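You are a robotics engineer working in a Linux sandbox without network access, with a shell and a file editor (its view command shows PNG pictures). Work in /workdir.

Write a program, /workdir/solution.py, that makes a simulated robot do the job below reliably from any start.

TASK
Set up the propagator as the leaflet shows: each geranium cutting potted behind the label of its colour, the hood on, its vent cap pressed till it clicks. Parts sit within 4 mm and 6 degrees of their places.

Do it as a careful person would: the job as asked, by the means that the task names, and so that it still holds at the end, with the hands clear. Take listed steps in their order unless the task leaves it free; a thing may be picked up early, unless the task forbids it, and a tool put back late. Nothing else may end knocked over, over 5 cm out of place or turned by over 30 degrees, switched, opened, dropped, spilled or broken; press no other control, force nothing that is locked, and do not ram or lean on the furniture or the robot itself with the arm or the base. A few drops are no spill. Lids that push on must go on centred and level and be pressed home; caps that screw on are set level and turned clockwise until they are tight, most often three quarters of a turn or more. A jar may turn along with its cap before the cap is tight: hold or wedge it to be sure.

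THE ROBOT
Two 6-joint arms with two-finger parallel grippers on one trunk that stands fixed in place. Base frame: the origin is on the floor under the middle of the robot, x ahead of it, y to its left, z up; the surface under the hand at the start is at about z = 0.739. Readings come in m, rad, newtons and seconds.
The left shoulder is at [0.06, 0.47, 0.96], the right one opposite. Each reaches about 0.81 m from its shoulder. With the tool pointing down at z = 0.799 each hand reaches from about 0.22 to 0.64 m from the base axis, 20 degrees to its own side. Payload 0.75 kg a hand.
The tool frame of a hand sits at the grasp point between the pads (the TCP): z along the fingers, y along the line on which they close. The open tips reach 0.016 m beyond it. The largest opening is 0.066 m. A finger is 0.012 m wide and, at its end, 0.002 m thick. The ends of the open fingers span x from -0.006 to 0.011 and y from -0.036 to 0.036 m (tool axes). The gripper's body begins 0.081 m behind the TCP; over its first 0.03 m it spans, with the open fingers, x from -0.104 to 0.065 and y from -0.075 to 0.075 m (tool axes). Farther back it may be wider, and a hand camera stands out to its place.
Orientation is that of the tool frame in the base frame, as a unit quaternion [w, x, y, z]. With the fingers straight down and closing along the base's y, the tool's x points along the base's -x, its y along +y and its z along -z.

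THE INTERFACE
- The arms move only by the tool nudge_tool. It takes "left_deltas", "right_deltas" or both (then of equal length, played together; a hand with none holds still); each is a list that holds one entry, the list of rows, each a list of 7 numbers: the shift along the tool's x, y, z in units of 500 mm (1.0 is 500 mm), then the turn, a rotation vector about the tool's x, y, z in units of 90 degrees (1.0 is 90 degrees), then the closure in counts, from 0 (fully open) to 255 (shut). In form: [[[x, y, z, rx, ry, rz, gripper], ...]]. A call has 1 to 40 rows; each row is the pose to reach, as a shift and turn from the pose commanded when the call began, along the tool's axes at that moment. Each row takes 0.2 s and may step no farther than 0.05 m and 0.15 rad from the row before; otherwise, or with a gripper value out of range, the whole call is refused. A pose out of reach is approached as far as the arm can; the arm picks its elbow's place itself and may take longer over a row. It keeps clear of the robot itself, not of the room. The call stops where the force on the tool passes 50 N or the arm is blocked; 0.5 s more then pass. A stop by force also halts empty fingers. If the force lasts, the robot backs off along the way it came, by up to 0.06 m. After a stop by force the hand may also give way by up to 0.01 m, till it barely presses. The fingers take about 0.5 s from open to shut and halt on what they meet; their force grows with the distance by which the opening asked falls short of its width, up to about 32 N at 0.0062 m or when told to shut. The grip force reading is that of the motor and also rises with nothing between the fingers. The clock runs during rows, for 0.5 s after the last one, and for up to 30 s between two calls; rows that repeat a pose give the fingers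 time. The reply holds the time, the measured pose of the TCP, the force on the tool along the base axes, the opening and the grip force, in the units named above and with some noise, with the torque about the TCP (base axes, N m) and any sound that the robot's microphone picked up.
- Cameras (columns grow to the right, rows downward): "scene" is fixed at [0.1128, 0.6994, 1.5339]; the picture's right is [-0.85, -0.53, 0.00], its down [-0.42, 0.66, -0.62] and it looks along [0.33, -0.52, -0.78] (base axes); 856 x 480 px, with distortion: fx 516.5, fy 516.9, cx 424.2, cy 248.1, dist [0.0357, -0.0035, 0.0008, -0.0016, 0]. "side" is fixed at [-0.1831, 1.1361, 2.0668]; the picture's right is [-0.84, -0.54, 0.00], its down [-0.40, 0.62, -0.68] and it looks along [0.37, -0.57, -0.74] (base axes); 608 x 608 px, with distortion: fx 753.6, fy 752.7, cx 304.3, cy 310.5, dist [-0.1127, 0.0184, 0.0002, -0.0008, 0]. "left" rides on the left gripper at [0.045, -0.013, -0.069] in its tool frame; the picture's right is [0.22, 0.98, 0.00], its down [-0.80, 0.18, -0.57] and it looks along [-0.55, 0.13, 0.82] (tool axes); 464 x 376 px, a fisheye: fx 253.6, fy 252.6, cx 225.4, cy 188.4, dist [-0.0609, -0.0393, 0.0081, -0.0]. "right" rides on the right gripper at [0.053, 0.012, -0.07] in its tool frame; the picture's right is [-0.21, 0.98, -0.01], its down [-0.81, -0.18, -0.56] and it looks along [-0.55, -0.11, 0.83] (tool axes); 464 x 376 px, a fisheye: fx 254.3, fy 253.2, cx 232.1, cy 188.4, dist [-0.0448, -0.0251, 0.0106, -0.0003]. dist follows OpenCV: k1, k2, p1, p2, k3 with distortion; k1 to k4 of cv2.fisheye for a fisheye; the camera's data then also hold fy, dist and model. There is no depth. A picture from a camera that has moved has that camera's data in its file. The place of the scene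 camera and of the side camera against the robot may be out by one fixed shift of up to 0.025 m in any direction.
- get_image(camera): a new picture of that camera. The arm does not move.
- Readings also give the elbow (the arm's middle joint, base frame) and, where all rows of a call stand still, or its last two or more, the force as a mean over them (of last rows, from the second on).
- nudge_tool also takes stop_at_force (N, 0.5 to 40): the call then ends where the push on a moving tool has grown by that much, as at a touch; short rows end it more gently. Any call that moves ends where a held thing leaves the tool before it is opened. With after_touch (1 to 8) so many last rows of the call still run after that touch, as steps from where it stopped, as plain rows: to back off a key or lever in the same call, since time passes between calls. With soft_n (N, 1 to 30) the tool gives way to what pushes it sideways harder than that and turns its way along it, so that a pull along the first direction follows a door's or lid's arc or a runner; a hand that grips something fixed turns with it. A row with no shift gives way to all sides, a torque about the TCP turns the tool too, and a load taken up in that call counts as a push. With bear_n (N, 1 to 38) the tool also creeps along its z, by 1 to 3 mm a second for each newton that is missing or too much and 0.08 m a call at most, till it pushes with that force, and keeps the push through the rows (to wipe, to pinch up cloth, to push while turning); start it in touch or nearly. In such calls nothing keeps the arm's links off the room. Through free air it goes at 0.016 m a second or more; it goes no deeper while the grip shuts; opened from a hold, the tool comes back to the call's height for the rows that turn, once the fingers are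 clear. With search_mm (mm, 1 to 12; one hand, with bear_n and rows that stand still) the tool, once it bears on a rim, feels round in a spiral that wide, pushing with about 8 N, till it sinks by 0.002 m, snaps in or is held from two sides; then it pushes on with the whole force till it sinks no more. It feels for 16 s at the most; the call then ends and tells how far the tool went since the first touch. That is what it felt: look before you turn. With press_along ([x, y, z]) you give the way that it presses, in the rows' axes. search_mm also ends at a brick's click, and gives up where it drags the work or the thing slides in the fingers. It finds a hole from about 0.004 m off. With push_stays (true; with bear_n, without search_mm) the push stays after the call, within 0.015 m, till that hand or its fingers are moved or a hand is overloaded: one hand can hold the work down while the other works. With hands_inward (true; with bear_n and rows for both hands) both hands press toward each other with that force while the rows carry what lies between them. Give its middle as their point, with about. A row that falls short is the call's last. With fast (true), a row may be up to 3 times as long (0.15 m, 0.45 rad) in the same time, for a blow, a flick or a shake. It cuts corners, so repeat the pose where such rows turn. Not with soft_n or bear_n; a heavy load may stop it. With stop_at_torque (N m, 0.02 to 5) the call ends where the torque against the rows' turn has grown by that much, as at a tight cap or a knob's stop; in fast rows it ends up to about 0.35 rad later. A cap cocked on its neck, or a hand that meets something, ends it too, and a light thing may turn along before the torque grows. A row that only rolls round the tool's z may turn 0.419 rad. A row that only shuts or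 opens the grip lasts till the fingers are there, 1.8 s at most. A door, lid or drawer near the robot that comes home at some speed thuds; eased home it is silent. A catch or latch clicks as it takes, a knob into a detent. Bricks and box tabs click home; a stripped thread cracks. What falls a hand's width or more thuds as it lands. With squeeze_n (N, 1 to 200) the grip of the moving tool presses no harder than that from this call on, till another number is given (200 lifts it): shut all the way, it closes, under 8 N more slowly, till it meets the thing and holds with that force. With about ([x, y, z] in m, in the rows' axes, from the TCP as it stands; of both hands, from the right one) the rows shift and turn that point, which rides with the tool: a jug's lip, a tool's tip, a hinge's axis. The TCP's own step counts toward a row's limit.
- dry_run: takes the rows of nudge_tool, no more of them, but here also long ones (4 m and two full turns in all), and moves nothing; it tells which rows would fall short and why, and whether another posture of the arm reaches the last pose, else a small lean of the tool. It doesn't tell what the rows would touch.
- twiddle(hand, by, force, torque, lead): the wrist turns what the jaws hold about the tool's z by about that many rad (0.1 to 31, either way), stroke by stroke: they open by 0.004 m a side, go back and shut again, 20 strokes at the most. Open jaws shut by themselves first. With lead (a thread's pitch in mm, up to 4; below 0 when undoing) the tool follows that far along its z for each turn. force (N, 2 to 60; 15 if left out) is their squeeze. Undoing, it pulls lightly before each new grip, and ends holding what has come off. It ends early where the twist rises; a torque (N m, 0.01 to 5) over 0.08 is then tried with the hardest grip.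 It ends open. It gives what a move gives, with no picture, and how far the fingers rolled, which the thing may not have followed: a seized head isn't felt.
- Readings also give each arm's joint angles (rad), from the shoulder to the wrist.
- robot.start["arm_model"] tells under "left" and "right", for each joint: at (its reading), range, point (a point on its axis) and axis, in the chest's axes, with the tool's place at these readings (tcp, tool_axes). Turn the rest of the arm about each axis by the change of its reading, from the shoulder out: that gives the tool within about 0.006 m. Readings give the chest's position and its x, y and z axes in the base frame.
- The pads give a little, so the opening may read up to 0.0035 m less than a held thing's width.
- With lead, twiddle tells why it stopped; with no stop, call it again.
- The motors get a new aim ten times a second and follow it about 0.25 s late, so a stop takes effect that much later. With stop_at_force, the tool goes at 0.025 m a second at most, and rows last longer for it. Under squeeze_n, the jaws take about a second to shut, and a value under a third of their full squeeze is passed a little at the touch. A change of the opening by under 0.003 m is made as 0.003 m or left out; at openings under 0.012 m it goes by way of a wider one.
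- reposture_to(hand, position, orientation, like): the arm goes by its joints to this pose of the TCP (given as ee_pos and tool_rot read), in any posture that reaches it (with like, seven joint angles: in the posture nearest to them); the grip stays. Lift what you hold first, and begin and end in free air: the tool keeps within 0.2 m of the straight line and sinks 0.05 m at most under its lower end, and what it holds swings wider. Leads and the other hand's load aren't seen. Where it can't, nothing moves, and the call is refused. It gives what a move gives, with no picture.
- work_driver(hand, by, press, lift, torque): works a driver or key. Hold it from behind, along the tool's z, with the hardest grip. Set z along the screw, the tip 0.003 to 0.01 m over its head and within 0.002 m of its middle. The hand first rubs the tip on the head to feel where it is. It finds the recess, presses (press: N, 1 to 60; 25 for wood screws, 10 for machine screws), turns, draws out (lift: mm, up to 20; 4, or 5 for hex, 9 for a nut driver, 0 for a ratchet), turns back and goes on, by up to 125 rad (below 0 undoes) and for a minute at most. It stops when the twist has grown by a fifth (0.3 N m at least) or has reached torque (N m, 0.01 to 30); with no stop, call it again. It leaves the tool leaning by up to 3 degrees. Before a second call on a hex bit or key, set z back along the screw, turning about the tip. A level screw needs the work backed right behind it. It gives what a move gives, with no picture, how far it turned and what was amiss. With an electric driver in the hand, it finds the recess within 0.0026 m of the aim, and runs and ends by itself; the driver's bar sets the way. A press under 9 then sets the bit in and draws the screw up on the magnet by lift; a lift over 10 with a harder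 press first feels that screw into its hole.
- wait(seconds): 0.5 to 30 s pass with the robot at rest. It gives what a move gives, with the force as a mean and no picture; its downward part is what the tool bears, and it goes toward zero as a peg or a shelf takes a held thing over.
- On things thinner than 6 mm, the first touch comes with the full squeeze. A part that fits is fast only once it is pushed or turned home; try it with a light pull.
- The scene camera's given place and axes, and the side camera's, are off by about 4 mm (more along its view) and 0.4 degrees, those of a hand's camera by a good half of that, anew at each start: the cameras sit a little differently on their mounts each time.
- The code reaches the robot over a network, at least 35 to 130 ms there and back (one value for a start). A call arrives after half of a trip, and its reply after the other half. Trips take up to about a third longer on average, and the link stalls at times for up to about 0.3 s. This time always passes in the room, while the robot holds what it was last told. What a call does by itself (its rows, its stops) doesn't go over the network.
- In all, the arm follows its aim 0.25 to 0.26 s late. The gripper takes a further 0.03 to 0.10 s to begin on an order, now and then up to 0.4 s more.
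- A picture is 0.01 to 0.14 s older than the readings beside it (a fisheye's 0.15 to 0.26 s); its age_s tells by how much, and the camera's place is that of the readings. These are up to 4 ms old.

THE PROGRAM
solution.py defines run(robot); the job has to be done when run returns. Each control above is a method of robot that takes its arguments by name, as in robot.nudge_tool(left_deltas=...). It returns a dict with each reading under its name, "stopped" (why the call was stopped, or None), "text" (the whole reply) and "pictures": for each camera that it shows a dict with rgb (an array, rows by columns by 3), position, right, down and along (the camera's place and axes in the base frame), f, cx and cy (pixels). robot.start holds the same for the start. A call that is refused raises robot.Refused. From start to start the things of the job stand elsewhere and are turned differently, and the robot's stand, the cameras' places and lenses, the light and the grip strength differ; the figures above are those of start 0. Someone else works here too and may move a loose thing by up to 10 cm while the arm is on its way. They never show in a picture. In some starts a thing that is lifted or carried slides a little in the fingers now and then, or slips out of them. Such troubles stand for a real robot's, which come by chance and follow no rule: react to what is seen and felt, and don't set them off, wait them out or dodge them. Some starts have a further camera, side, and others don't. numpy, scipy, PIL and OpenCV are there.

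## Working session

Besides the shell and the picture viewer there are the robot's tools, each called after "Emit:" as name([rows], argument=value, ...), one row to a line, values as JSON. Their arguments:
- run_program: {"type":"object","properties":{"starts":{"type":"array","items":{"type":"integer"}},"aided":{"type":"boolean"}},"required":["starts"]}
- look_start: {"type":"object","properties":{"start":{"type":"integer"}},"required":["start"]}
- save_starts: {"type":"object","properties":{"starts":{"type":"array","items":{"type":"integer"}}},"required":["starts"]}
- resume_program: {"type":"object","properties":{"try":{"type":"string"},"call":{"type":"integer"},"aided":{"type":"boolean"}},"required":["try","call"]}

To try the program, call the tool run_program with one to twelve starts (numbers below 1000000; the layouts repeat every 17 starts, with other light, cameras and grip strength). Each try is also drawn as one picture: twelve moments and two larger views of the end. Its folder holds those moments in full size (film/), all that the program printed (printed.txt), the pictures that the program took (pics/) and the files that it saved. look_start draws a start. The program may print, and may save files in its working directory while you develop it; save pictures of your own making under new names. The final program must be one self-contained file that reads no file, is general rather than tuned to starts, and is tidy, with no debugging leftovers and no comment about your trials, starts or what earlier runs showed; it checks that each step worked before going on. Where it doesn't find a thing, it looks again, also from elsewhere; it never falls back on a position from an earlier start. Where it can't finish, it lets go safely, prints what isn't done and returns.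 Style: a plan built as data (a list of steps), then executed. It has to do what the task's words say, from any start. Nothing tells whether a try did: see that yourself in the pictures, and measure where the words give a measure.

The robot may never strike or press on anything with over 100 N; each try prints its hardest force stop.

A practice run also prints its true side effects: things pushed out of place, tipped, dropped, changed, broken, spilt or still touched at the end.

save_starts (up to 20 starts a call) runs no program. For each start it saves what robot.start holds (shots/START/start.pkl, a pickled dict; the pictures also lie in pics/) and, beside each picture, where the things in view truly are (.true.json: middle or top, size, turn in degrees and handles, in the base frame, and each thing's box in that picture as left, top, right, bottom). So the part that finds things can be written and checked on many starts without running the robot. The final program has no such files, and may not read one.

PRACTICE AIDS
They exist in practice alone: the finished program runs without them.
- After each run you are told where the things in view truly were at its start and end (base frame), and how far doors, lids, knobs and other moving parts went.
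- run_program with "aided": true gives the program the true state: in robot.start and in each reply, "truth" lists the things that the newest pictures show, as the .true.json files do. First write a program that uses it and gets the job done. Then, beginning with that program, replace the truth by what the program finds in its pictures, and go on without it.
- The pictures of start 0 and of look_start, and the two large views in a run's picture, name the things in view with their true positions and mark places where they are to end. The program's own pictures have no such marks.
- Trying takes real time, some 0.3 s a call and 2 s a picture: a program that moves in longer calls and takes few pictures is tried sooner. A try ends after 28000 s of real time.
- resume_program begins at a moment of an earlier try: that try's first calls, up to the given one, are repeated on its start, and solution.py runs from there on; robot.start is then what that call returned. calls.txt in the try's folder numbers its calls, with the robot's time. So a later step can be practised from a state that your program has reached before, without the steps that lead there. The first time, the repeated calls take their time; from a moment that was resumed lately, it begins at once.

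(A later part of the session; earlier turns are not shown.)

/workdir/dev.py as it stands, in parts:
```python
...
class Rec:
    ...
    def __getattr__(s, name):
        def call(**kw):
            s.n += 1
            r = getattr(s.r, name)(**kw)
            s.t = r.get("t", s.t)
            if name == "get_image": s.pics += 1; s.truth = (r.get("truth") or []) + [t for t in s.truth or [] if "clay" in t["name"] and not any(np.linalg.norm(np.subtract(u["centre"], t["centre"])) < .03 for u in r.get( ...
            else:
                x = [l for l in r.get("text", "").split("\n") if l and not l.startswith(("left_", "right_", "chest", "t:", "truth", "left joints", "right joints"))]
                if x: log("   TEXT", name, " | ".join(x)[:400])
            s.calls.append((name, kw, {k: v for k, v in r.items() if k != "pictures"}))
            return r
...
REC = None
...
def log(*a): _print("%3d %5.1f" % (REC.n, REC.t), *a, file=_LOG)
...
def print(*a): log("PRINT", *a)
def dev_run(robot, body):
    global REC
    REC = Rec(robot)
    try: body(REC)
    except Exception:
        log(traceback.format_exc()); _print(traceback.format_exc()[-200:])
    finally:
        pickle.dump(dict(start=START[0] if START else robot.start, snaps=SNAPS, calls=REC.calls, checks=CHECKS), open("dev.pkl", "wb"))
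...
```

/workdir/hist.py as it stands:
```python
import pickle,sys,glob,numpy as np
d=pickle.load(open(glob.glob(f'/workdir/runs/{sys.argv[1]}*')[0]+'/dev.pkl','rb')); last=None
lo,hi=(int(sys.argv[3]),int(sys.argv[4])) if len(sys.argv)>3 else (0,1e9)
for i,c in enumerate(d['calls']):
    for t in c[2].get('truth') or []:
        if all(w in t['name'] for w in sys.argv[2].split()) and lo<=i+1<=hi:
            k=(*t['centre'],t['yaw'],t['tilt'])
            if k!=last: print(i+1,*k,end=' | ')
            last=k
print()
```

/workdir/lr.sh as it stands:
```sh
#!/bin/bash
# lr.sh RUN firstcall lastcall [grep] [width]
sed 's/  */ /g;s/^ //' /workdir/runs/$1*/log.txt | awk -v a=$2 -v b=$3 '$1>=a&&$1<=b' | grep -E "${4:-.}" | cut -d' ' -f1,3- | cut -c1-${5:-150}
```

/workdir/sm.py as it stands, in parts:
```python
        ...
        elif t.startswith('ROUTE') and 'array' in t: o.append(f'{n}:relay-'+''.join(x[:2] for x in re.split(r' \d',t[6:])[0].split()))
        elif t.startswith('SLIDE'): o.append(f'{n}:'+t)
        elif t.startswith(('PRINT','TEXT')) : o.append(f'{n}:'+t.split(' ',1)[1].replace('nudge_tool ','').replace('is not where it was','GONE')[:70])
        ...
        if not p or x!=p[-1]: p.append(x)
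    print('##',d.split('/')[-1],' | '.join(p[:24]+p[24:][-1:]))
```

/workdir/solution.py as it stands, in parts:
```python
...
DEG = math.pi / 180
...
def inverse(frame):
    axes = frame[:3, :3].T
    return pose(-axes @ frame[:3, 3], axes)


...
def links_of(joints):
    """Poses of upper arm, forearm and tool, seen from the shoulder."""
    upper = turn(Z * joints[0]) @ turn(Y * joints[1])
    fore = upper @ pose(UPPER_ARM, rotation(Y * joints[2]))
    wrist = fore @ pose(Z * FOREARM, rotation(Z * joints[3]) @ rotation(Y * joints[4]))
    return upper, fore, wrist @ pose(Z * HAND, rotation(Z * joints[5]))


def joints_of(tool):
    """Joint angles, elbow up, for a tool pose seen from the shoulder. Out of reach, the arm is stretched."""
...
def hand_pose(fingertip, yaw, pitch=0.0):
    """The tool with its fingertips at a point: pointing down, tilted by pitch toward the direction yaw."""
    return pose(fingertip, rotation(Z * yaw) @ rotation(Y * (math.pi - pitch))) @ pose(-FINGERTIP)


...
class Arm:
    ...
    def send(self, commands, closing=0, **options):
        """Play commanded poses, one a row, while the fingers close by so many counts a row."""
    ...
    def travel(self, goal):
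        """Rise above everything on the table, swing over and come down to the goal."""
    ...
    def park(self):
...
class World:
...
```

Emit:
run_program(starts=[18,24,31,19,20,23,25,27,30,33], aided=true)

```text
start 18: the program ran to its end; ended at 913 s after 528 calls; force stops 0; side effects: none; picture: runs/017_start18/film.png
truly, at the start (base frame, m): propagator base middle [0.487, 0.141, 0.773], turned -90.0 degrees; pot grid middle [0.352, 0.152, 0.753], turned -92.0 degrees; clay pot middle [0.358, 0.352, 0.775], turned -127.0 degrees; red geranium cutting middle [0.442, -0.067, 0.8], turned -118.0 degrees; red plant label middle [0.563, 0.482, 0.785], turned 73.0 degrees; clay pot middle [0.291, 0.507, 0.775], turned -98.0 degrees; white geranium cutting middle [0.356, -0.17, 0.8], turned -126.0 degrees; white plant label middle [0.532, 0.391, 0.785], turned 93.0 degrees; clay pot middle [0.456, 0.343, 0.775], turned -71.0 degrees; pink geranium cutting middle [0.362, -0.034, 0.8], turned -134.0 degrees; pink plant label middle [0.564, 0.428, 0.785], turned 82.0 degrees; clay pot middle [0.396, 0.481, 0.775], turned -118.0 degrees; purple geranium cutting middle [0.472, -0.187, 0.8], turned -43.0 degrees; purple plant label middle [0.531, 0.343, 0.785], turned 88.0 degrees; clear hood middle [0.65, 0.07, 0.807], turned -83.0 degrees; vent cap middle [0.601, -0.119, 0.758], turned -98.0 degrees
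truly, at the end (base frame, m): propagator base middle [0.48, 0.136, 0.773], turned -88.0 degrees; pot grid middle [0.48, 0.137, 0.781], turned -88.0 degrees; clay pot middle [0.496, 0.035, 0.783], turned 55.0 degrees; red geranium cutting middle [0.491, 0.236, 0.812], turned 36.0 degrees; red plant label middle [0.44, 0.237, 0.788], turned -88.0 degrees; clay pot middle [0.489, 0.238, 0.783], turned -169.0 degrees; white geranium cutting middle [0.49, 0.17, 0.812], turned 17.0 degrees; white plant label middle [0.441, 0.169, 0.788], turned 92.0 degrees; clay pot middle [0.492, 0.17, 0.783], turned -69.0 degrees; pink geranium cutting middle [0.495, 0.102, 0.812], turned -142.0 degrees; pink plant label middle [0.444, 0.101, 0.788], turned 92.0 degrees; clay pot middle [0.494, 0.103, 0.783], turned -126.0 degrees; purple geranium cutting middle [0.498, 0.034, 0.812], turned -68.0 degrees; purple plant label middle [0.446, 0.033, 0.788], turned 92.0 degrees; clear hood middle [0.479, 0.137, 0.847], turned -88.0 degrees; vent cap middle [0.482, 0.047, 0.891], turned -36.0 degrees

start 24: the program ran to its end; ended at 815 s after 469 calls; force stops 0; side effects: none; picture: runs/017_start24/film.png
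truly, at the start (base frame, m): propagator base middle [0.525, 0.184, 0.766], turned -98.0 degrees; pot grid middle [0.37, 0.246, 0.748], turned -95.0 degrees; clay pot middle [0.394, 0.457, 0.769], turned -109.0 degrees; red geranium cutting middle [0.437, -0.033, 0.792], turned -91.0 degrees; red plant label middle [0.623, 0.457, 0.778], turned 99.0 degrees; clay pot middle [0.413, 0.548, 0.769], turned -86.0 degrees; white geranium cutting middle [0.317, -0.089, 0.792], turned -104.0 degrees; white plant label middle [0.652, 0.425, 0.778], turned 103.0 degrees; clay pot middle [0.475, 0.412, 0.769], turned -104.0 degrees; pink geranium cutting middle [0.335, 0.0, 0.792], turned 158.0 degrees; pink plant label middle [0.645, 0.566, 0.778], turned 103.0 degrees; clay pot middle [0.5, 0.526, 0.769], turned -83.0 degrees; purple geranium cutting middle [0.486, -0.103, 0.792], turned -68.0 degrees; purple plant label middle [0.623, 0.508, 0.778], turned 97.0 degrees; clear hood middle [0.676, 0.164, 0.799], turned -104.0 degrees; vent cap middle [0.519, -0.005, 0.752], turned -93.0 degrees
truly, at the end (base frame, m): propagator base middle [0.523, 0.186, 0.766], turned -99.0 degrees; pot grid middle [0.522, 0.187, 0.774], turned -99.0 degrees; clay pot middle [0.549, 0.281, 0.776], turned -162.0 degrees; red geranium cutting middle [0.546, 0.28, 0.804], turned -104.0 degrees; red plant label middle [0.503, 0.288, 0.781], turned 81.0 degrees; clay pot middle [0.539, 0.217, 0.776], turned -123.0 degrees; white geranium cutting middle [0.539, 0.218, 0.804], turned -113.0 degrees; white plant label middle [0.494, 0.225, 0.781], turned -99.0 degrees; clay pot middle [0.529, 0.153, 0.776], turned 20.0 degrees; pink geranium cutting middle [0.53, 0.153, 0.804], turned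 167.0 degrees; pink plant label middle [0.483, 0.16, 0.781], turned -99.0 degrees; clay pot middle [0.519, 0.089, 0.776], turned -166.0 degrees; purple geranium cutting middle [0.52, 0.091, 0.804], turned 3.0 degrees; purple plant label middle [0.472, 0.096, 0.781], turned 81.0 degrees; clear hood middle [0.524, 0.185, 0.837], turned -99.0 degrees; vent cap middle [0.51, 0.1, 0.88], turned -85.0 degrees

start 31: the program ran to its end; ended at 964 s after 548 calls; force stops 1, the hardest at 55 N; side effects: none; picture: runs/017_start31/film.png
truly, at the start (base frame, m): propagator base middle [0.539, 0.075, 0.765], turned -95.0 degrees; pot grid middle [0.385, 0.098, 0.746], turned -97.0 degrees; clay pot middle [0.366, 0.317, 0.767], turned -80.0 degrees; red geranium cutting middle [0.498, -0.181, 0.791], turned -86.0 degrees; red plant label middle [0.621, 0.424, 0.777], turned -121.0 degrees; clay pot middle [0.422, 0.484, 0.767], turned -57.0 degrees; white geranium cutting middle [0.329, -0.115, 0.791], turned -112.0 degrees; white plant label middle [0.608, 0.365, 0.777], turned 74.0 degrees; clay pot middle [0.495, 0.292, 0.767], turned -91.0 degrees; pink geranium cutting middle [0.449, -0.115, 0.791], turned -119.0 degrees; pink plant label middle [0.559, 0.303, 0.777], turned -95.0 degrees; clay pot middle [0.517, 0.365, 0.767], turned -97.0 degrees; purple geranium cutting middle [0.379, -0.169, 0.791], turned -97.0 degrees; purple plant label middle [0.595, 0.337, 0.777], turned 77.0 degrees; clear hood middle [0.708, 0.061, 0.798], turned -100.0 degrees; vent cap middle [0.556, -0.212, 0.751], turned -136.0 degrees
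truly, at the end (base frame, m): propagator base middle [0.535, 0.074, 0.765], turned -96.0 degrees; pot grid middle [0.535, 0.074, 0.773], turned -95.0 degrees; clay pot middle [0.555, 0.171, 0.775], turned 69.0 degrees; red geranium cutting middle [0.553, 0.172, 0.803], turned -109.0 degrees; red plant label middle [0.509, 0.177, 0.78], turned 85.0 degrees; clay pot middle [0.545, 0.04, 0.775], turned -50.0 degrees; white geranium cutting middle [0.549, 0.105, 0.803], turned -52.0 degrees; white plant label middle [0.502, 0.111, 0.78], turned -96.0 degrees; clay pot middle [0.539, -0.028, 0.775], turned 160.0 degrees; pink geranium cutting middle [0.546, 0.039, 0.803], turned -172.0 degrees; pink plant label middle [0.496, 0.045, 0.78], turned -95.0 degrees; clay pot middle [0.55, 0.105, 0.775], turned -111.0 degrees; purple geranium cutting middle [0.537, -0.029, 0.803], turned 147.0 degrees; purple plant label middle [0.489, -0.022, 0.78], turned -95.0 degrees; clear hood middle [0.534, 0.073, 0.837], turned -96.0 degrees; vent cap middle [0.525, -0.014, 0.881], turned -97.0 degrees

start 19: the program ran to its end; ended at 800 s after 455 calls; force stops 0; side effects: none; picture: runs/017_start19/film.png
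truly, at the start (base frame, m): propagator base middle [0.464, 0.041, 0.754], turned -107.0 degrees; pot grid middle [0.318, 0.101, 0.736], turned 88.0 degrees; clay pot middle [0.323, 0.297, 0.756], turned -73.0 degrees; red geranium cutting middle [0.358, -0.245, 0.779], turned -78.0 degrees; red plant label middle [0.52, 0.389, 0.767], turned 125.0 degrees; clay pot middle [0.33, 0.394, 0.756], turned -100.0 degrees; white geranium cutting middle [0.407, -0.303, 0.779], turned -90.0 degrees; white plant label middle [0.532, 0.357, 0.767], turned 115.0 degrees; clay pot middle [0.439, 0.252, 0.756], turned -93.0 degrees; pink geranium cutting middle [0.45, -0.211, 0.779], turned -113.0 degrees; pink plant label middle [0.574, 0.324, 0.767], turned 101.0 degrees; clay pot middle [0.414, 0.328, 0.756], turned -80.0 degrees; purple geranium cutting middle [0.327, -0.085, 0.779], turned -99.0 degrees; purple plant label middle [0.586, 0.269, 0.767], turned 113.0 degrees; clear hood middle [0.616, 0.019, 0.786], turned -101.0 degrees; vent cap middle [0.536, -0.202, 0.741], turned -103.0 degrees
truly, at the end (base frame, m): propagator base middle [0.463, 0.037, 0.754], turned -108.0 degrees; pot grid middle [0.463, 0.038, 0.762], turned -108.0 degrees; clay pot middle [0.503, 0.125, 0.764], turned 75.0 degrees; red geranium cutting middle [0.505, 0.125, 0.79], turned 85.0 degrees; red plant label middle [0.459, 0.139, 0.769], turned -108.0 degrees; clay pot middle [0.464, 0.004, 0.764], turned 19.0 degrees; white geranium cutting middle [0.484, 0.065, 0.79], turned -123.0 degrees; white plant label middle [0.44, 0.079, 0.769], turned 72.0 degrees; clay pot middle [0.484, 0.064, 0.764], turned -94.0 degrees; pink geranium cutting middle [0.465, 0.005, 0.79], turned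 -74.0 degrees; pink plant label middle [0.421, 0.018, 0.769], turned 72.0 degrees; clay pot middle [0.444, -0.056, 0.764], turned -51.0 degrees; purple geranium cutting middle [0.447, -0.057, 0.79], turned -96.0 degrees; purple plant label middle [0.4, -0.041, 0.769], turned 72.0 degrees; clear hood middle [0.461, 0.036, 0.823], turned -108.0 degrees; vent cap middle [0.436, -0.043, 0.865], turned -91.0 degrees

start 20: the program ran to its end; ended at 1309 s after 700 calls; force stops 1, the hardest at 64 N; side effects: none; picture: runs/017_start20/film.png
truly, at the start (base frame, m): propagator base middle [0.501, 0.128, 0.769], turned -86.0 degrees; pot grid middle [0.356, 0.111, 0.75], turned -91.0 degrees; clay pot middle [0.33, 0.309, 0.772], turned -77.0 degrees; red geranium cutting middle [0.485, -0.154, 0.795], turned -123.0 degrees; red plant label middle [0.605, 0.401, 0.782], turned -133.0 degrees; clay pot middle [0.325, 0.464, 0.772], turned -55.0 degrees; white geranium cutting middle [0.424, -0.177, 0.795], turned -61.0 degrees; white plant label middle [0.535, 0.327, 0.782], turned 51.0 degrees; clay pot middle [0.459, 0.365, 0.772], turned -165.0 degrees; pink geranium cutting middle [0.434, -0.094, 0.795], turned -73.0 degrees; pink plant label middle [0.556, 0.372, 0.782], turned -123.0 degrees; clay pot middle [0.43, 0.452, 0.772], turned -85.0 degrees; purple geranium cutting middle [0.344, -0.085, 0.795], turned -105.0 degrees; purple plant label middle [0.627, 0.437, 0.782], turned 62.0 degrees; clear hood middle [0.652, 0.111, 0.802], turned -86.0 degrees; vent cap middle [0.632, -0.142, 0.755], turned -84.0 degrees
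truly, at the end (base frame, m): propagator base middle [0.374, 0.126, 0.769], turned -83.0 degrees; pot grid middle [0.373, 0.125, 0.778], turned -83.0 degrees; clay pot middle [0.387, 0.095, 0.779], turned -128.0 degrees; red geranium cutting middle [0.373, 0.228, 0.807], turned 163.0 degrees; red plant label middle [0.327, 0.219, 0.784], turned -83.0 degrees; clay pot middle [0.371, 0.226, 0.779], turned -101.0 degrees; white geranium cutting middle [0.381, 0.158, 0.807], turned 137.0 degrees; white plant label middle [0.334, 0.155, 0.784], turned -83.0 degrees; clay pot middle [0.379, 0.159, 0.779], turned 172.0 degrees; pink geranium cutting middle [0.387, 0.095, 0.807], turned -153.0 degrees; pink plant label middle [0.341, 0.089, 0.784], turned 97.0 degrees; clay pot middle [0.395, 0.027, 0.779], turned -67.0 degrees; purple geranium cutting middle [0.397, 0.027, 0.807], turned -68.0 degrees; purple plant label middle [0.349, 0.022, 0.784], turned -83.0 degrees; clear hood middle [0.374, 0.127, 0.841], turned -83.0 degrees; vent cap middle [0.315, -0.004, 0.755], turned -18.0 degrees

start 23: the program did not end by itself; ended at 58 s after 33 calls; force stops 0; side effects: none; picture: runs/017_start23/film.png
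truly, at the start (base frame, m): propagator base middle [0.47, 0.286, 0.759], turned -75.0 degrees; pot grid middle [0.337, 0.275, 0.74], turned 102.0 degrees; clay pot middle [0.337, 0.467, 0.762], turned -82.0 degrees; red geranium cutting middle [0.473, 0.032, 0.786], turned -52.0 degrees; red plant label middle [0.551, 0.569, 0.772], turned 81.0 degrees; clay pot middle [0.301, 0.648, 0.762], turned -80.0 degrees; white geranium cutting middle [0.367, 0.056, 0.786], turned -60.0 degrees; white plant label middle [0.495, 0.483, 0.772], turned -113.0 degrees; clay pot middle [0.423, 0.485, 0.762], turned -82.0 degrees; pink geranium cutting middle [0.378, -0.063, 0.786], turned -99.0 degrees; pink plant label middle [0.535, 0.524, 0.772], turned -98.0 degrees; clay pot middle [0.409, 0.609, 0.762], turned -103.0 degrees; purple geranium cutting middle [0.43, -0.025, 0.786], turned 119.0 degrees; purple plant label middle [0.549, 0.623, 0.772], turned -106.0 degrees; clear hood middle [0.651, 0.224, 0.793], turned -75.0 degrees; vent cap middle [0.566, 0.036, 0.745], turned -113.0 degrees
truly, at the end (base frame, m): propagator base middle [0.47, 0.286, 0.759], turned -75.0 degrees; pot grid middle [0.337, 0.275, 0.74], turned 102.0 degrees; clay pot middle [0.337, 0.467, 0.762], turned -82.0 degrees; red geranium cutting middle [0.473, 0.032, 0.786], turned -52.0 degrees; red plant label middle [0.551, 0.569, 0.772], turned 81.0 degrees; clay pot middle [0.301, 0.648, 0.762], turned -80.0 degrees; white geranium cutting middle [0.367, 0.056, 0.786], turned -60.0 degrees; white plant label middle [0.495, 0.483, 0.772], turned -113.0 degrees; clay pot middle [0.423, 0.485, 0.762], turned -82.0 degrees; pink geranium cutting middle [0.378, -0.063, 0.786], turned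 -99.0 degrees; pink plant label middle [0.535, 0.524, 0.772], turned -98.0 degrees; clay pot middle [0.409, 0.609, 0.762], turned -103.0 degrees; purple geranium cutting middle [0.43, -0.025, 0.786], turned 119.0 degrees; purple plant label middle [0.549, 0.623, 0.772], turned -106.0 degrees; clear hood middle [0.651, 0.224, 0.793], turned -75.0 degrees; vent cap middle [0.566, 0.036, 0.745], turned -113.0 degrees

start 25: the program ran to its end; ended at 818 s after 491 calls; force stops 0; side effects: none; picture: runs/017_start25/film.png
truly, at the start (base frame, m): propagator base middle [0.537, 0.151, 0.762], turned -90.0 degrees; pot grid middle [0.384, 0.166, 0.743], turned -97.0 degrees; clay pot middle [0.356, 0.36, 0.765], turned -90.0 degrees; red geranium cutting middle [0.401, -0.03, 0.788], turned -103.0 degrees; red plant label middle [0.613, 0.432, 0.775], turned 109.0 degrees; clay pot middle [0.425, 0.476, 0.765], turned -78.0 degrees; white geranium cutting middle [0.32, -0.027, 0.788], turned -85.0 degrees; white plant label middle [0.581, 0.517, 0.775], turned -67.0 degrees; clay pot middle [0.457, 0.401, 0.765], turned -93.0 degrees; pink geranium cutting middle [0.478, -0.196, 0.788], turned -89.0 degrees; pink plant label middle [0.584, 0.476, 0.775], turned 113.0 degrees; clay pot middle [0.495, 0.511, 0.765], turned -89.0 degrees; purple geranium cutting middle [0.494, -0.058, 0.788], turned -66.0 degrees; purple plant label middle [0.61, 0.377, 0.775], turned -76.0 degrees; clear hood middle [0.68, 0.169, 0.795], turned -89.0 degrees; vent cap middle [0.533, -0.093, 0.748], turned -109.0 degrees
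truly, at the end (base frame, m): propagator base middle [0.541, 0.142, 0.762], turned -89.0 degrees; pot grid middle [0.54, 0.143, 0.77], turned -89.0 degrees; clay pot middle [0.553, 0.11, 0.772], turned -59.0 degrees; red geranium cutting middle [0.549, 0.241, 0.8], turned -90.0 degrees; red plant label middle [0.502, 0.241, 0.777], turned 91.0 degrees; clay pot middle [0.552, 0.175, 0.772], turned -93.0 degrees; white geranium cutting middle [0.551, 0.177, 0.8], turned -86.0 degrees; white plant label middle [0.504, 0.175, 0.777], turned 91.0 degrees; clay pot middle [0.55, 0.241, 0.772], turned -121.0 degrees; pink geranium cutting middle [0.553, 0.111, 0.8], turned -68.0 degrees; pink plant label middle [0.504, 0.11, 0.777], turned 91.0 degrees; clay pot middle [0.554, 0.044, 0.772], turned -177.0 degrees; purple geranium cutting middle [0.555, 0.045, 0.8], turned -21.0 degrees; purple plant label middle [0.507, 0.043, 0.777], turned -89.0 degrees; clear hood middle [0.541, 0.14, 0.834], turned -89.0 degrees; vent cap middle [0.542, 0.054, 0.877], turned -48.0 degrees

start 27: the program ran to its end; ended at 404 s after 230 calls; force stops 0; side effects: none; picture: runs/017_start27/film.png
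truly, at the start (base frame, m): propagator base middle [0.55, 0.129, 0.756], turned -97.0 degrees; pot grid middle [0.407, 0.144, 0.737], turned -92.0 degrees; clay pot middle [0.41, 0.352, 0.759], turned -81.0 degrees; red geranium cutting middle [0.5, -0.144, 0.782], turned -102.0 degrees; red plant label middle [0.589, 0.413, 0.768], turned 92.0 degrees; clay pot middle [0.392, 0.48, 0.759], turned -84.0 degrees; white geranium cutting middle [0.363, -0.103, 0.782], turned -72.0 degrees; white plant label middle [0.578, 0.355, 0.768], turned 101.0 degrees; clay pot middle [0.5, 0.374, 0.759], turned -87.0 degrees; pink geranium cutting middle [0.464, -0.091, 0.782], turned -57.0 degrees; pink plant label middle [0.585, 0.509, 0.768], turned 92.0 degrees; clay pot middle [0.515, 0.463, 0.759], turned -105.0 degrees; purple geranium cutting middle [0.417, -0.165, 0.782], turned -74.0 degrees; purple plant label middle [0.597, 0.468, 0.768], turned 94.0 degrees; clear hood middle [0.688, 0.081, 0.789], turned -96.0 degrees; vent cap middle [0.627, -0.131, 0.742], turned -46.0 degrees
truly, at the end (base frame, m): propagator base middle [0.548, 0.13, 0.756], turned -97.0 degrees; pot grid middle [0.549, 0.13, 0.764], turned -97.0 degrees; clay pot middle [0.556, 0.097, 0.766], turned 17.0 degrees; red geranium cutting middle [0.5, -0.144, 0.782], turned -102.0 degrees; red plant label middle [0.589, 0.413, 0.768], turned 92.0 degrees; clay pot middle [0.548, 0.031, 0.766], turned 165.0 degrees; white geranium cutting middle [0.363, -0.103, 0.782], turned -72.0 degrees; white plant label middle [0.578, 0.355, 0.768], turned 101.0 degrees; clay pot middle [0.5, 0.374, 0.759], turned -87.0 degrees; pink geranium cutting middle [0.464, -0.091, 0.782], turned -57.0 degrees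; pink plant label middle [0.585, 0.509, 0.768], turned 92.0 degrees; clay pot middle [0.564, 0.162, 0.766], turned 173.0 degrees; purple geranium cutting middle [0.417, -0.165, 0.782], turned -74.0 degrees; purple plant label middle [0.597, 0.468, 0.768], turned 94.0 degrees; clear hood middle [0.688, 0.081, 0.789], turned -96.0 degrees; vent cap middle [0.627, -0.131, 0.742], turned -46.0 degrees

start 30: the program ran to its end; ended at 1011 s after 631 calls; force stops 0; side effects: none; picture: runs/017_start30/film.png
truly, at the start (base frame, m): propagator base middle [0.53, 0.135, 0.77], turned -87.0 degrees; pot grid middle [0.391, 0.117, 0.75], turned -83.0 degrees; clay pot middle [0.342, 0.332, 0.772], turned -90.0 degrees; red geranium cutting middle [0.423, -0.221, 0.796], turned -96.0 degrees; red plant label middle [0.586, 0.482, 0.782], turned 118.0 degrees; clay pot middle [0.325, 0.423, 0.772], turned -70.0 degrees; white geranium cutting middle [0.582, -0.089, 0.796], turned -103.0 degrees; white plant label middle [0.566, 0.45, 0.782], turned 104.0 degrees; clay pot middle [0.438, 0.348, 0.772], turned -87.0 degrees; pink geranium cutting middle [0.434, -0.091, 0.796], turned 150.0 degrees; pink plant label middle [0.605, 0.41, 0.782], turned 106.0 degrees; clay pot middle [0.516, 0.391, 0.772], turned -85.0 degrees; purple geranium cutting middle [0.519, -0.21, 0.796], turned -86.0 degrees; purple plant label middle [0.601, 0.361, 0.782], turned 112.0 degrees; clear hood middle [0.688, 0.1, 0.803], turned -95.0 degrees; vent cap middle [0.666, -0.158, 0.755], turned 43.0 degrees
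truly, at the end (base frame, m): propagator base middle [0.539, 0.13, 0.77], turned -84.0 degrees; pot grid middle [0.538, 0.131, 0.778], turned -83.0 degrees; clay pot middle [0.561, 0.031, 0.78], turned -144.0 degrees; red geranium cutting middle [0.537, 0.231, 0.808], turned -59.0 degrees; red plant label middle [0.49, 0.227, 0.785], turned -83.0 degrees; clay pot middle [0.547, 0.166, 0.78], turned -46.0 degrees; white geranium cutting middle [0.546, 0.169, 0.808], turned -89.0 degrees; white plant label middle [0.498, 0.16, 0.785], turned 97.0 degrees; clay pot middle [0.554, 0.099, 0.78], turned 40.0 degrees; pink geranium cutting middle [0.556, 0.098, 0.808], turned -141.0 degrees; pink plant label middle [0.505, 0.093, 0.785], turned 96.0 degrees; clay pot middle [0.539, 0.233, 0.78], turned -123.0 degrees; purple geranium cutting middle [0.563, 0.03, 0.808], turned -104.0 degrees; purple plant label middle [0.513, 0.026, 0.785], turned 96.0 degrees; clear hood middle [0.538, 0.131, 0.843], turned -84.0 degrees; vent cap middle [0.548, 0.042, 0.888], turned 98.0 degrees

start 33: the program ran to its end; ended at 678 s after 410 calls; force stops 0; side effects: none; picture: runs/017_start33/film.png
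truly, at the start (base frame, m): propagator base middle [0.465, 0.279, 0.758], turned -87.0 degrees; pot grid middle [0.329, 0.276, 0.739], turned -91.0 degrees; clay pot middle [0.259, 0.513, 0.761], turned -116.0 degrees; red geranium cutting middle [0.447, 0.05, 0.785], turned -64.0 degrees; red plant label middle [0.587, 0.574, 0.771], turned -73.0 degrees; clay pot middle [0.306, 0.613, 0.761], turned -84.0 degrees; white geranium cutting middle [0.492, -0.059, 0.785], turned 46.0 degrees; white plant label middle [0.607, 0.665, 0.771], turned 96.0 degrees; clay pot middle [0.425, 0.513, 0.761], turned -88.0 degrees; pink geranium cutting middle [0.367, 0.084, 0.785], turned -124.0 degrees; pink plant label middle [0.58, 0.627, 0.771], turned -84.0 degrees; clay pot middle [0.451, 0.592, 0.761], turned -101.0 degrees; purple geranium cutting middle [0.332, -0.05, 0.785], turned -113.0 degrees; purple plant label middle [0.588, 0.525, 0.771], turned -99.0 degrees; clear hood middle [0.606, 0.293, 0.792], turned -86.0 degrees; vent cap middle [0.597, 0.077, 0.744], turned -53.0 degrees
truly, at the end (base frame, m): propagator base middle [0.466, 0.277, 0.758], turned -88.0 degrees; pot grid middle [0.467, 0.277, 0.767], turned -88.0 degrees; clay pot middle [0.481, 0.245, 0.769], turned -81.0 degrees; red geranium cutting middle [0.471, 0.376, 0.797], turned -54.0 degrees; red plant label middle [0.587, 0.574, 0.771], turned -73.0 degrees; clay pot middle [0.474, 0.378, 0.769], turned -141.0 degrees; white geranium cutting middle [0.48, 0.314, 0.797], turned -176.0 degrees; white plant label middle [0.607, 0.665, 0.771], turned 96.0 degrees; clay pot middle [0.483, 0.178, 0.769], turned -179.0 degrees; pink geranium cutting middle [0.482, 0.245, 0.797], turned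 -86.0 degrees; pink plant label middle [0.433, 0.243, 0.774], turned -88.0 degrees; clay pot middle [0.478, 0.312, 0.769], turned -68.0 degrees; purple geranium cutting middle [0.484, 0.178, 0.797], turned -3.0 degrees; purple plant label middle [0.435, 0.176, 0.774], turned 92.0 degrees; clear hood middle [0.606, 0.293, 0.792], turned -86.0 degrees; vent cap middle [0.597, 0.077, 0.744], turned -53.0 degrees
```

```bash
cd /workdir; python sm.py 017 | sed -E 's/ \| [0-9]+:SLIDE [a-z ]+\[ ?-?[0-5] -?[0-5] -?[0-5]\] tilt [0-9]+ left [0-9]+//g; s/[0-9]+:seat [a-z ]+: the ([a-z ]+) GONE \| ([0-9]+):FIND [a-z ]+ 0.[6-9].\+[01]\.[09]. e[0-6]/\2:moved \1/g' | cut -c1-900; tail -3 runs/017_start23/log.txt | cut -c1-200; cat runs/017_start23/printed.txt | tail -5
```

```text
## 017_start18 69:SLIDE purple pot [-4 -1 -2] tilt 0 left 5 | 161:SLIDE red cutting [8 -5 1] tilt 0 left 9 | 169:relay-whcu | 378:relay-ca | 425:ins-ho | 434:ins-ho | 465:ins-ca | 474:ins-ca | 481:ins-ca | 490:ins-ca | 528:The propagator is set up.
## 017_start19 150:relay-recu | 167:SLIDE red cutting [6 -1 1] tilt 1 left 7 | 444:heard: snap | 455:The propagator is set up.
## 017_start20 72:moved purple pot | 160:relay-recu | 211:relay-whcu | 416:relay-ca | 456:stops so far: 1, the hardest at 64 N | stopped in row 8 (left hand): t | 456:seat hood: the left arm was stopped: stopped in row 8 (left hand): the | 457:stops so far: 1, the hardest at 64 N | 458:reposture_to stops so far: 1, the hardest at 64 N | 459:stops so far: 1, the hardest at 64 N | 460:stops so far: 1, the hardest at 64 N | 463:stops so far: 1, the hardest at 64 N | 464:stops so far: 1, the hardest at 64 N | 465:SLIDE hood [-14 -4 5] tilt 19 left 16 | 465:seat hood: the base GONE | 466:stops so far: 1, the hardest at 64 N | 467:stops so far: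 1, the hardest at 64 N | 470:stops so far: 1, the hardest at 64 N | 471:stops so far: 1, the hardest at 64 N | 473:stops so far: 1, the hardest at 64 N | 475:stops so far: 1, the hardest at 64 N | 476:FIND base 0.47+0.87 e6 | 477:stops so far: 1, the ha
## 017_start23 
## 017_start24 136:moved red pot | 370:relay-ca | 457:heard: snap | 469:The propagator is set up.
## 017_start25 68:SLIDE purple pot [5 -1 -2] tilt 0 left 6 | 190:relay-picu | 373:relay-ca | 443:ins-ca | 450:ins-ca | 455:ins-ca | 477:heard: snap | 491:The propagator is set up.
## 017_start27 69:SLIDE purple pot [4 1 -2] tilt 0 left 5 | 102:seat white pot: the white pot GONE | 111:FIND white pot 0.58+0.62 e6 | 122:moved white pot | 146:seat red pot: the red pot GONE | 155:FIND red pot 0.60+0.40 e141 | 157:seat red pot: the red pot GONE | 166:FIND red pot 0.56+0.32 e158 | 169:seat red pot: the red pot GONE | 179:FIND red pot 0.62+0.31 e164 | 181:seat red pot: the red pot GONE | 190:FIND red pot 0.56+0.33 e157 | 193:seat red pot: the red pot GONE | 203:FIND red pot 0.59+0.32 e170 | 205:seat red pot: the red pot GONE | 214:FIND red pot 0.57+0.29 e165 | 216:seat red pot: the red pot GONE | 225:FIND red pot 0.55+0.36 e158 | 228:seat red pot: the red pot GONE | 230:Not done: seat red pot, stage hood, seat red cutting, seat white cutti
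## 017_start30 113:moved white pot | 157:relay-recu | 202:relay-whcu | 406:relay-ca | 478:ins-ca | 487:ins-ca | 494:ins-ca | 499:ins-ca | 508:ins-ca | 517:ins-ca | 518:seat cap: the cap doesn't go into its place | 532:ins-ca | 539:ins-ca | 548:ins-ca | 555:ins-ca | 564:ins-ca | 573:ins-ca | 574:seat cap: the cap doesn't go into its place | 586:ins-ca | 595:ins-ca | 600:ins-ca | 620:heard: snap | 631:The propagator is set up.
## 017_start31 31:FIND white cutting 0.21+0.93 e179 | 145:relay-recu | 190:relay-whcu | 193:seat white cutting: the white cutting GONE | 202:FIND white cutting 0.49+0.62 e6 | 267:moved purple cutting | 285:moved purple cutting | 303:moved purple cutting | 463:stops so far: 1, the hardest at 55 N | stopped in row 4 (left hand): t | 463:seat hood: the left arm was stopped: stopped in row 4 (left hand): the | 464:stops so far: 1, the hardest at 55 N | 465:reposture_to stops so far: 1, the hardest at 55 N | 466:stops so far: 1, the hardest at 55 N | 467:stops so far: 1, the hardest at 55 N | 470:stops so far: 1, the hardest at 55 N | 471:stops so far: 1, the hardest at 55 N | 473:stops so far: 1, the hardest at 55 N | 474:stops so far: 1, the hardest at 55 N | 475:stops so far: 1, the hardest at 55 N | 476:stops so far: 1, the hardest at 55 N | 477:stops so far: 1, the hardest at 55 N | 548:
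## 017_start33 33:FIND red label 0.37+0.38 e301 | 33:FIND white label NONE e0 | 182:SLIDE white cutting [6 -3 0] tilt 0 left 6 | 288:ins-pila | 314:FIND white label NONE e0 | 320:FIND white label NONE e0 | 327:FIND white label NONE e0 | 336:FIND white label NONE e0 | 342:FIND white label NONE e0 | 349:FIND white label NONE e0 | 358:FIND white label 0.25+0.38 e342 | 360:seat white label: the white label GONE | 369:FIND white label 0.37+0.35 e322 | 369:seat white label: no hand can get at the white label | 378:FIND white label 0.43+0.29 e322 | 378:seat white label: no hand can get at the white label | 387:FIND white label 0.44+0.28 e317 | 387:seat white label: no hand can get at the white label | 396:FIND white label 0.43+0.28 e316 | 398:seat white label: the white label GONE | 407:FIND white label 0.45+0.28 e319 | 409:seat white label: the white label GONE | 410:Not done: seat white label
 32  58.2   move l [455.7 624.1 201.7] miss [ 0.9 -2.5  0.4 -0.1  0.1  0.3] F [-9.5 -2.4 -1.6]
 33  58.2 look#13 l base n4 0.95 err[ 3.9 -1.   2. ] yaw-0 tilt 0/0
 33  58.2 look#13 l left finger n2 0.96 
```

```bash
cd /workdir && sed -i 's/"truth", "left joints"/"truth", "stops so far", "left joints"/' dev.py; sed -i '/stops so far: 1, the hardest at .. N$/d' runs/017_start{20,31}/log.txt; python - <<'EOF'
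import re
s=open('/workdir/sm.py').read()
s=s.replace("elif t.startswith('SLIDE'): o.append(f'{n}:'+t)","elif t.startswith('SLIDE') and max(map(int,re.findall(r'\\d+',t)[:3]))>8: o.append(f'{n}:'+t)")
s=s.replace("    print('##'","    p=re.sub(r'\\d+:seat [a-z ]+: the ([a-z ]+) GONE \\| (\\d+):FIND [a-z ]+ 0.[6-9].\\+[01]\\.[089]. e[0-9]\\b',r'\\2:moved \\1',' | '.join(p)); p=re.sub(r'(\\d+:(ins-\\w+))( \\| \\d+:\\2)+',lambda m:m[1]+'x%d'%(m[0].count('|')+1),p).split(' | ')\n    print('##'").replace('p[:24]+p[24:][-1:]','p[:12]+p[12:][-1:]')
open('/workdir/sm.py','w').write(s)
EOF
ls runs/017_start23; tail -2 runs/017_start23/calls.txt | cut -c1-300; free -m; ./lr.sh 017_start20 443 466 . 250;  ./lr.sh 017_start31 455 464 'move|TEXT|ROUTE' 250
```

```text
calls.txt
film
film.png
log.txt
pics
printed.txt
solution.py
32 58.2 s nudge_tool
33 58.3 s get_image
               total        used        free      shared  buff/cache   available
Mem:            3983         376        3162          13         671        3606
Swap:              0           0           0
443 look#129 l base n10 0.95 err[ 1.3 -3.5 1.9] yaw-0 tilt 0/0
443 COLOUR red cutting 0.80
443 SHOWS red cutting True -1.00
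443 COLOUR white cutting 1.00
443 SHOWS white cutting True -1.00
443 SEAT grid True [-0.5 -0.4 0.6] 0 err[ 1.9 -4.1 1.7] yaw-0 tilt 0/0
443 SEAT grid True [-0.5 -0.4 0.6] 0 err[ 1.9 -4.1 1.7] yaw-0 tilt 0/0
443 SEAT purple pot True [0.5 1.2 0.4] 1 err[ 1.6 -4. 3.3] yaw0 tilt 1/0
443 SEAT purple pot True [0.5 1.2 0.4] 1 err[ 1.6 -4. 3.3] yaw0 tilt 1/0
443 SEAT pink pot True [1.1 1.7 0.1] 1 err[ 1.7 -4.6 2.8] yaw0 tilt 1/0
443 SEAT pink pot True [1.1 1.7 0.1] 1 err[ 1.7 -4.6 2.8] yaw0 tilt 1/0
443 SEAT white pot True [0.9 1.4 0.3] 1 err[ 2.1 -4.3 2.9] yaw0 tilt 1/0
443 SEAT white pot True [0.9 1.4 0.3] 1 err[ 2.1 -4.3 2.9] yaw0 tilt 1/0
443 SEAT red pot True [1.1 0.1 0.1] 1 err[ 1.6 -4.3 2.6] yaw0 tilt 1/0
443 SEAT red pot True [1.1 0.1 0.1] 1 err[ 1.6 -4.3 2.6] yaw0 tilt 1/0
443 SEAT red cutting True [-0. 0. 0.] 1 err[ 0.6 -7. 2.9] yaw0 tilt 1/0
443 SEAT red cutting True [-0. 0. 0.] 1 err[ 0.6 -7. 2.9] yaw0 tilt 1/0
443 SEAT white cutting True [ 0. 0. -0.] 1 err[-0.2 -3.3 3.1] yaw0 tilt 1/0
443 SEAT white cutting True [ 0. 0. -0.] 1 err[-0.2 -3.3 3.1] yaw0 tilt 1/0
443 SEAT pink cutting True [-0. 0. 0.] 1 err[ 0.4 -3.5 3.1] yaw0 tilt 1/0
443 SEAT pink cutting True [-0. 0. 0.] 1 err[ 0.4 -3.5 3.1] yaw0 tilt 1/0
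443 SEAT purple cutting True [ 0. 0. -0.] 1 err[-0.7 -2.9 3.5] yaw0 tilt 1/0
443 SEAT purple cutting True [ 0. 0. -0.] 1 err[-0.7 -2.9 3.5] yaw0 tilt 1/0
443 SEAT purple label True [0.6 1.8 0.5] 2 err[ 2. -4.4 3.1] yaw1 tilt 2/0
443 SEAT purple label True [0.6 1.8 0.5] 2 err[ 2. -4.4 3.1] yaw1 tilt 2/0
443 SEAT pink label True [ 0.3 0.4 -0.6] 1 err[ 1.9 -4.7 2. ] yaw1 tilt 1/0
443 SEAT pink label True [ 0.3 0.4 -0.6] 1 err[ 1.9 -4.7 2. ] yaw1 tilt 1/0
443 SEAT white label True [-0.1 2.2 0.3] 3 err[ 3.2 -3.9 2.7] yaw1 tilt 3/0
443 SEAT white label True [-0.1 2.2 0.3] 3 err[ 3.2 -3.9 2.7] yaw1 tilt 3/0
443 SEAT red label True [ 0.8 -0.9 -0.7] 1 err[ 2.4 -4.7 1.6] yaw0 tilt 1/0
443 SEAT red label True [ 0.8 -0.9 -0.7] 1 err[ 2.4 -4.7 1.6] yaw0 tilt 1/0
443 === CHECKPOINT seat hood
443 ROUTE hood 14.4 ('left', 45, 0, False) 5s
444 move l [542.6 64.1 143.5] miss [ 0. -0.9 -4.5 -0.1 0.7 0.1] F [-6.8 8.5 0.4]
445 look#130 l hood n1 0.85 err[ 4. -3.7 1.8] yaw0 tilt 0/0
447 move l [616.6 104.2 143.7] miss [ 0.9 -0.1 0.1 0.2 0.2 0.4] F [-9.2 7.3 1.7]
448 look#131 l hood n1 0.54 err[ 3.3 -4.1 1.8] yaw1 tilt 0/0
449 move l [642.6 105.9 116.8] miss [-1.7 -0.3 -0.9 0.1 -0.3 -0.3] F [-10.3 8.8 0.7]
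450 look#132 l hood n1 0.56 err[ 3.4 -4.4 1.7] yaw1 tilt 0/0
451 move l [651.8 106.3 107.6] miss [-1.7 -0.3 -0.7 0.1 -0.1 -0. ] F [-11.6 9.6 0.4]
452 move l [658.2 106.8 101.3] miss [ 0.5 0.5 1.1 0.1 -0.1 0. ] F [-12.7 10.3 0.6]
453 shut gap 48.2
454 move l [659.5 107.7 142.9] miss [ -0.2 0.8 -11.8 0.4 1.1 -0.1] F [ 0.3 -0.1 -7.1]
455 look#133 l hood n1 0.46 err[ 2.4 -4.6 2.7] yaw1 tilt 1/1
456 TEXT nudge_tool stops so far: 1, the hardest at 64 N | stopped in row 8 (left hand): the force on the tool passed its limit at 64 N (the readings are from after the stop); the commanded pose is now the measured one
456 move l [505.4 126.7 181.9] miss [115.4 -16.8 -26.5 4.9 5.7 2.3] F [-10.1 7.4 -6. ]
456 PRINT seat hood: the left arm was stopped: stopped in row 8 (left hand): the force on the tool passed its limit at 64 N (the readings are from after the stop); the commanded pose is now the measured one
457 move l [619.3 111.4 259. ] miss [-8.3 8. 23.3 -1.8 -1.8 0.4] F [ 13.1 -10.8 -0.4]
460 move l [316.2 742.4 253.2] miss [ 1.4 -0.1 -2.6 -0.4 -0.1 0.1] F [ 6.6 4. -2.3]
464 move l [505.4 126.7 181.9] miss [-2.6 -3.4 -2. 0.2 0.1 0.1] F [ 1.2 -0.8 -0.1]
465 look#136 l base n4 0.04 grid:0.3 red pot:0.0 white pot:0.0 red label:0.0 err[116.3 -8.5 1.8] yaw-4 tilt 0/0
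465 look#136 l base n4 0.10 red pot:0.2 white pot:0.0 red label:0.0 err[116.3 -8.5 1.8] yaw-4 tilt 0/0
465 COLOUR base 0.00
465 SLIDE hood [-14 -4 5] tilt 19 left 16
465 PRINT seat hood: the base is not where it was
456 move l [712.4 67.3 107.2] miss [-0.1 0.3 -6. 0.1 0.5 -0.1] F [-5.9 7.1 5.2]
457 move l [719.7 63.8 103.4] miss [-0.9 -0.1 -2.7 0.4 0. -0.3] F [-7.4 8.3 5. ]
459 move l [719.4 62.8 141.9] miss [-0.6 -0.4 -6.9 0.1 0.7 -0.1] F [ 3.7 -2.4 -5.9]
461 move l [718.6 62.5 241.3] miss [ -1.1 -1.3 -10.6 0.3 0.8 -0.4] F [-8.9 6.8 -2.5]
463 TEXT nudge_tool stops so far: 1, the hardest at 55 N | stopped in row 4 (left hand): the force on the tool passed its limit at 55 N (the readings are from after the stop); the commanded pose is now the measured one
463 move l [550.1 77. 181.1] miss [126.6 -16.6 -13. 1.8 6. -2.5] F [-7.5 6.5 -1.2]
464 move l [675.3 60.3 248.5] miss [ 7.5 3.7 -9.5 -1. 0.8 0.3] F [-0.8 0.5 -7.1]
```

```bash
cd /workdir && python hist.py 017_start20 base 440 480; python hist.py 017_start20 hood 452 466; python hist.py 017_start31 base 455 480; python hist.py 017_start31 hood 455 470; python - <<'EOF'
import pickle,numpy as np
np.set_printoptions(precision=3,suppress=True,linewidth=200)
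for run,cs in (('20',(454,456,457,458)),('31',(459,461,462,463,464))):
    C=pickle.load(open(f'/workdir/runs/017_start{run}/dev.pkl','rb'))['calls']
    for c in cs:
        n,kw,r=C[c-1]; print(run,c,n,r['t'],r['left_ee_pos'],r['left_joint angles'],len(kw.get('left_deltas',[[]])[0]))
        if r['stopped']: print(np.array(kw['left_deltas'][0])[:9,:6]*[500,500,500,90,90,90])
EOF
```

```text
440 0.5 0.13 0.769 -87.0 0 | 456 0.39 0.135 0.769 -84.0 0 | 457 0.385 0.135 0.769 -83.0 0 | 
452 0.652 0.111 0.802 -86.0 0 | 454 0.652 0.113 0.83 -86.0 1 | 456 0.595 0.114 0.862 -83.0 24 | 457 0.589 0.12 0.989 -83.0 22 | 458 0.586 0.12 0.976 -83.0 23 | 459 0.312 0.724 0.96 -7.0 24 | 460 0.312 0.724 0.959 -7.0 24 | 463 0.481 0.125 0.903 -85.0 19 | 464 0.481 0.124 0.885 -85.0 19 | 466 0.332 0.725 0.957 -4.0 19 | 
455 0.538 0.075 0.765 -95.0 0 | 463 0.534 0.075 0.765 -96.0 0 | 
455 0.708 0.061 0.798 -100.0 0 | 458 0.707 0.059 0.798 -100.0 0 | 459 0.706 0.059 0.833 -100.0 0 | 461 0.705 0.058 0.927 -101.0 1 | 462 0.706 0.058 0.932 -100.0 1 | 463 0.66 0.056 0.864 -98.0 6 | 464 0.667 0.059 0.938 -98.0 7 | 465 0.663 0.058 0.94 -98.0 6 | 466 0.419 0.707 0.96 -33.0 6 | 467 0.372 0.729 0.962 -27.0 5 | 470 0.542 0.071 0.893 -96.0 3 | 
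20 454 nudge_tool 801.0 [0.6499, 0.1146, 0.8882] [0.679, 1.012, 0.0, 0.67, -0.606, 0.963, 0.983] 10
20 456 nudge_tool 803.2 [0.6116, 0.1157, 0.9133] [0.721, 0.913, 0.0, 0.745, -0.578, 1.11, 0.934] 13
[[ -13.145    0.165  -13.736   -0.042    0.248    0.12 ]
 [ -10.803    1.446  -12.924   -1.615    2.586    1.708]
 [ -35.152    2.085  -41.413   -0.759    1.417    1.005]
 [ -59.501    2.725  -69.901    0.097    0.248    0.303]
 [ -58.963   -0.841  -90.647    0.218    0.301    0.545]
 [ -31.81     3.699 -114.425    0.561    0.423    0.717]
 [  -5.051   10.657 -138.067    0.908    0.531    0.926]
 [  21.193   20.105 -161.428    1.258    0.633    1.154]
 [  46.926   28.838 -172.255    1.515    0.714    1.331]]
20 457 nudge_tool 806.0 [0.6049, 0.1235, 1.0406] [0.719, 0.881, 0.0, 0.387, -0.518, 1.405, 0.745] 11
20 458 reposture_to 806.9 [0.6027, 0.1232, 1.0277] [0.721, 0.869, 0.0, 0.447, -0.52, 1.386, 0.763] 0
31 459 nudge_tool 811.1 [0.7093, 0.0717, 0.8796] [0.586, 1.105, 0.0, 0.696, -0.482, 0.297, 0.571] 11
31 461 nudge_tool 813.8 [0.7067, 0.068, 0.9739] [0.586, 1.035, 0.0, 0.503, -0.215, 0.557, 0.288] 10
31 462 reposture_to 814.6 [0.7074, 0.0677, 0.9786] [0.586, 1.04, 0.0, 0.482, -0.215, 0.565, 0.286] 0
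31 463 nudge_tool 815.8 [0.6661, 0.069, 0.9131] [0.641, 0.913, 0.0, 0.901, -0.536, 0.415, 0.679] 9
[[ -15.221  -10.559  -27.458   -0.32    -1.493   -0.483]
 [   2.968  -25.087  -57.02    -2.104   -1.93    -1.194]
 [  20.791  -37.046  -88.08    -3.751   -2.628   -1.854]
 [  39.066  -46.043 -120.328   -5.343   -3.301   -2.476]
 [  59.338  -52.388 -147.351   -6.405   -3.9     -2.988]
 [  84.375  -51.693 -133.132   -6.565   -3.371   -2.629]
 [ 109.413  -50.998 -118.912   -6.725   -2.842   -2.27 ]
 [ 122.658  -50.672 -111.652   -6.656   -3.067   -2.257]
 [ 122.658  -50.672 -111.652   -6.656   -3.067   -2.257]]
31 464 nudge_tool 818.0 [0.6727, 0.0708, 0.9847] [0.625, 0.881, 0.0, 0.716, -0.307, 0.607, 0.447] 8
```

```bash
cd /workdir && cat > ex9.py <<'EOF'
def body(robot):
    w = World(robot); a = w.arms["left"]; w.arms["right"].park()
    a.travel(hand_pose([0.68, 0.1, 0.95], -0.5, 50 * DEG))
    def go(dq, n):
        q0 = joints_of(inverse(a.shoulder) @ a.command); t = REC.t
        r = a.send([a.shoulder @ links_of(q0 + np.array(dq) * (i + 1))[2] for i in range(n)])
        log("EXP", dq, n, "dt %.1f" % (REC.t - t), "lag", (q0 + np.array(dq) * n - a.joints) * 1000, a.force, r["stopped"])
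        a.send([a.command] * 3); log("   then", (q0 + np.array(dq) * n - a.joints) * 1000)
    for step, n in ((0.02, 6), (0.04, 6), (0.06, 6)):
        go([0, -step, 0, 0, 0, 0], n); go([0, step, 0, 0, 0, 0], n)
    for step, n in ((0.03, 10), (0.06, 6), (0.1, 4)):
        go([0, -step, 2 * step, 0, -step, 0], n); go([0, step, -2 * step, 0, step, 0], n)
def run(robot): dev_run(robot, body)
EOF
cat src/*.py dev.py ex9.py > solution.py
```

```text
(no output)
```

Emit:
run_program(starts=[31], aided=true)

```text
start 31: the program ran to its end; ended at 47 s after 30 calls; force stops 0; side effects: none; picture: runs/018_start31/film.png
truly, at the start (base frame, m): propagator base middle [0.539, 0.075, 0.765], turned -95.0 degrees; pot grid middle [0.385, 0.098, 0.746], turned -97.0 degrees; clay pot middle [0.366, 0.317, 0.767], turned -80.0 degrees; red geranium cutting middle [0.498, -0.181, 0.791], turned -86.0 degrees; red plant label middle [0.621, 0.424, 0.777], turned -121.0 degrees; clay pot middle [0.422, 0.484, 0.767], turned -57.0 degrees; white geranium cutting middle [0.329, -0.115, 0.791], turned -112.0 degrees; white plant label middle [0.608, 0.365, 0.777], turned 74.0 degrees; clay pot middle [0.495, 0.292, 0.767], turned -91.0 degrees; pink geranium cutting middle [0.449, -0.115, 0.791], turned -119.0 degrees; pink plant label middle [0.559, 0.303, 0.777], turned -95.0 degrees; clay pot middle [0.517, 0.365, 0.767], turned -97.0 degrees; purple geranium cutting middle [0.379, -0.169, 0.791], turned -97.0 degrees; purple plant label middle [0.595, 0.337, 0.777], turned 77.0 degrees; clear hood middle [0.708, 0.061, 0.798], turned -100.0 degrees; vent cap middle [0.556, -0.212, 0.751], turned -136.0 degrees
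truly, at the end (base frame, m): propagator base middle [0.539, 0.075, 0.765], turned -95.0 degrees; pot grid middle [0.385, 0.098, 0.746], turned -97.0 degrees; clay pot middle [0.366, 0.317, 0.767], turned -80.0 degrees; red geranium cutting middle [0.498, -0.181, 0.791], turned -86.0 degrees; red plant label middle [0.621, 0.424, 0.777], turned -121.0 degrees; clay pot middle [0.422, 0.484, 0.767], turned -57.0 degrees; white geranium cutting middle [0.329, -0.115, 0.791], turned -112.0 degrees; white plant label middle [0.608, 0.365, 0.777], turned 74.0 degrees; clay pot middle [0.495, 0.292, 0.767], turned -91.0 degrees; pink geranium cutting middle [0.449, -0.115, 0.791], turned -119.0 degrees; pink plant label middle [0.559, 0.303, 0.777], turned -95.0 degrees; clay pot middle [0.517, 0.365, 0.767], turned -97.0 degrees; purple geranium cutting middle [0.379, -0.169, 0.791], turned -97.0 degrees; purple plant label middle [0.595, 0.337, 0.777], turned 77.0 degrees; clear hood middle [0.708, 0.061, 0.798], turned -100.0 degrees; vent cap middle [0.556, -0.212, 0.751], turned -136.0 degrees
```

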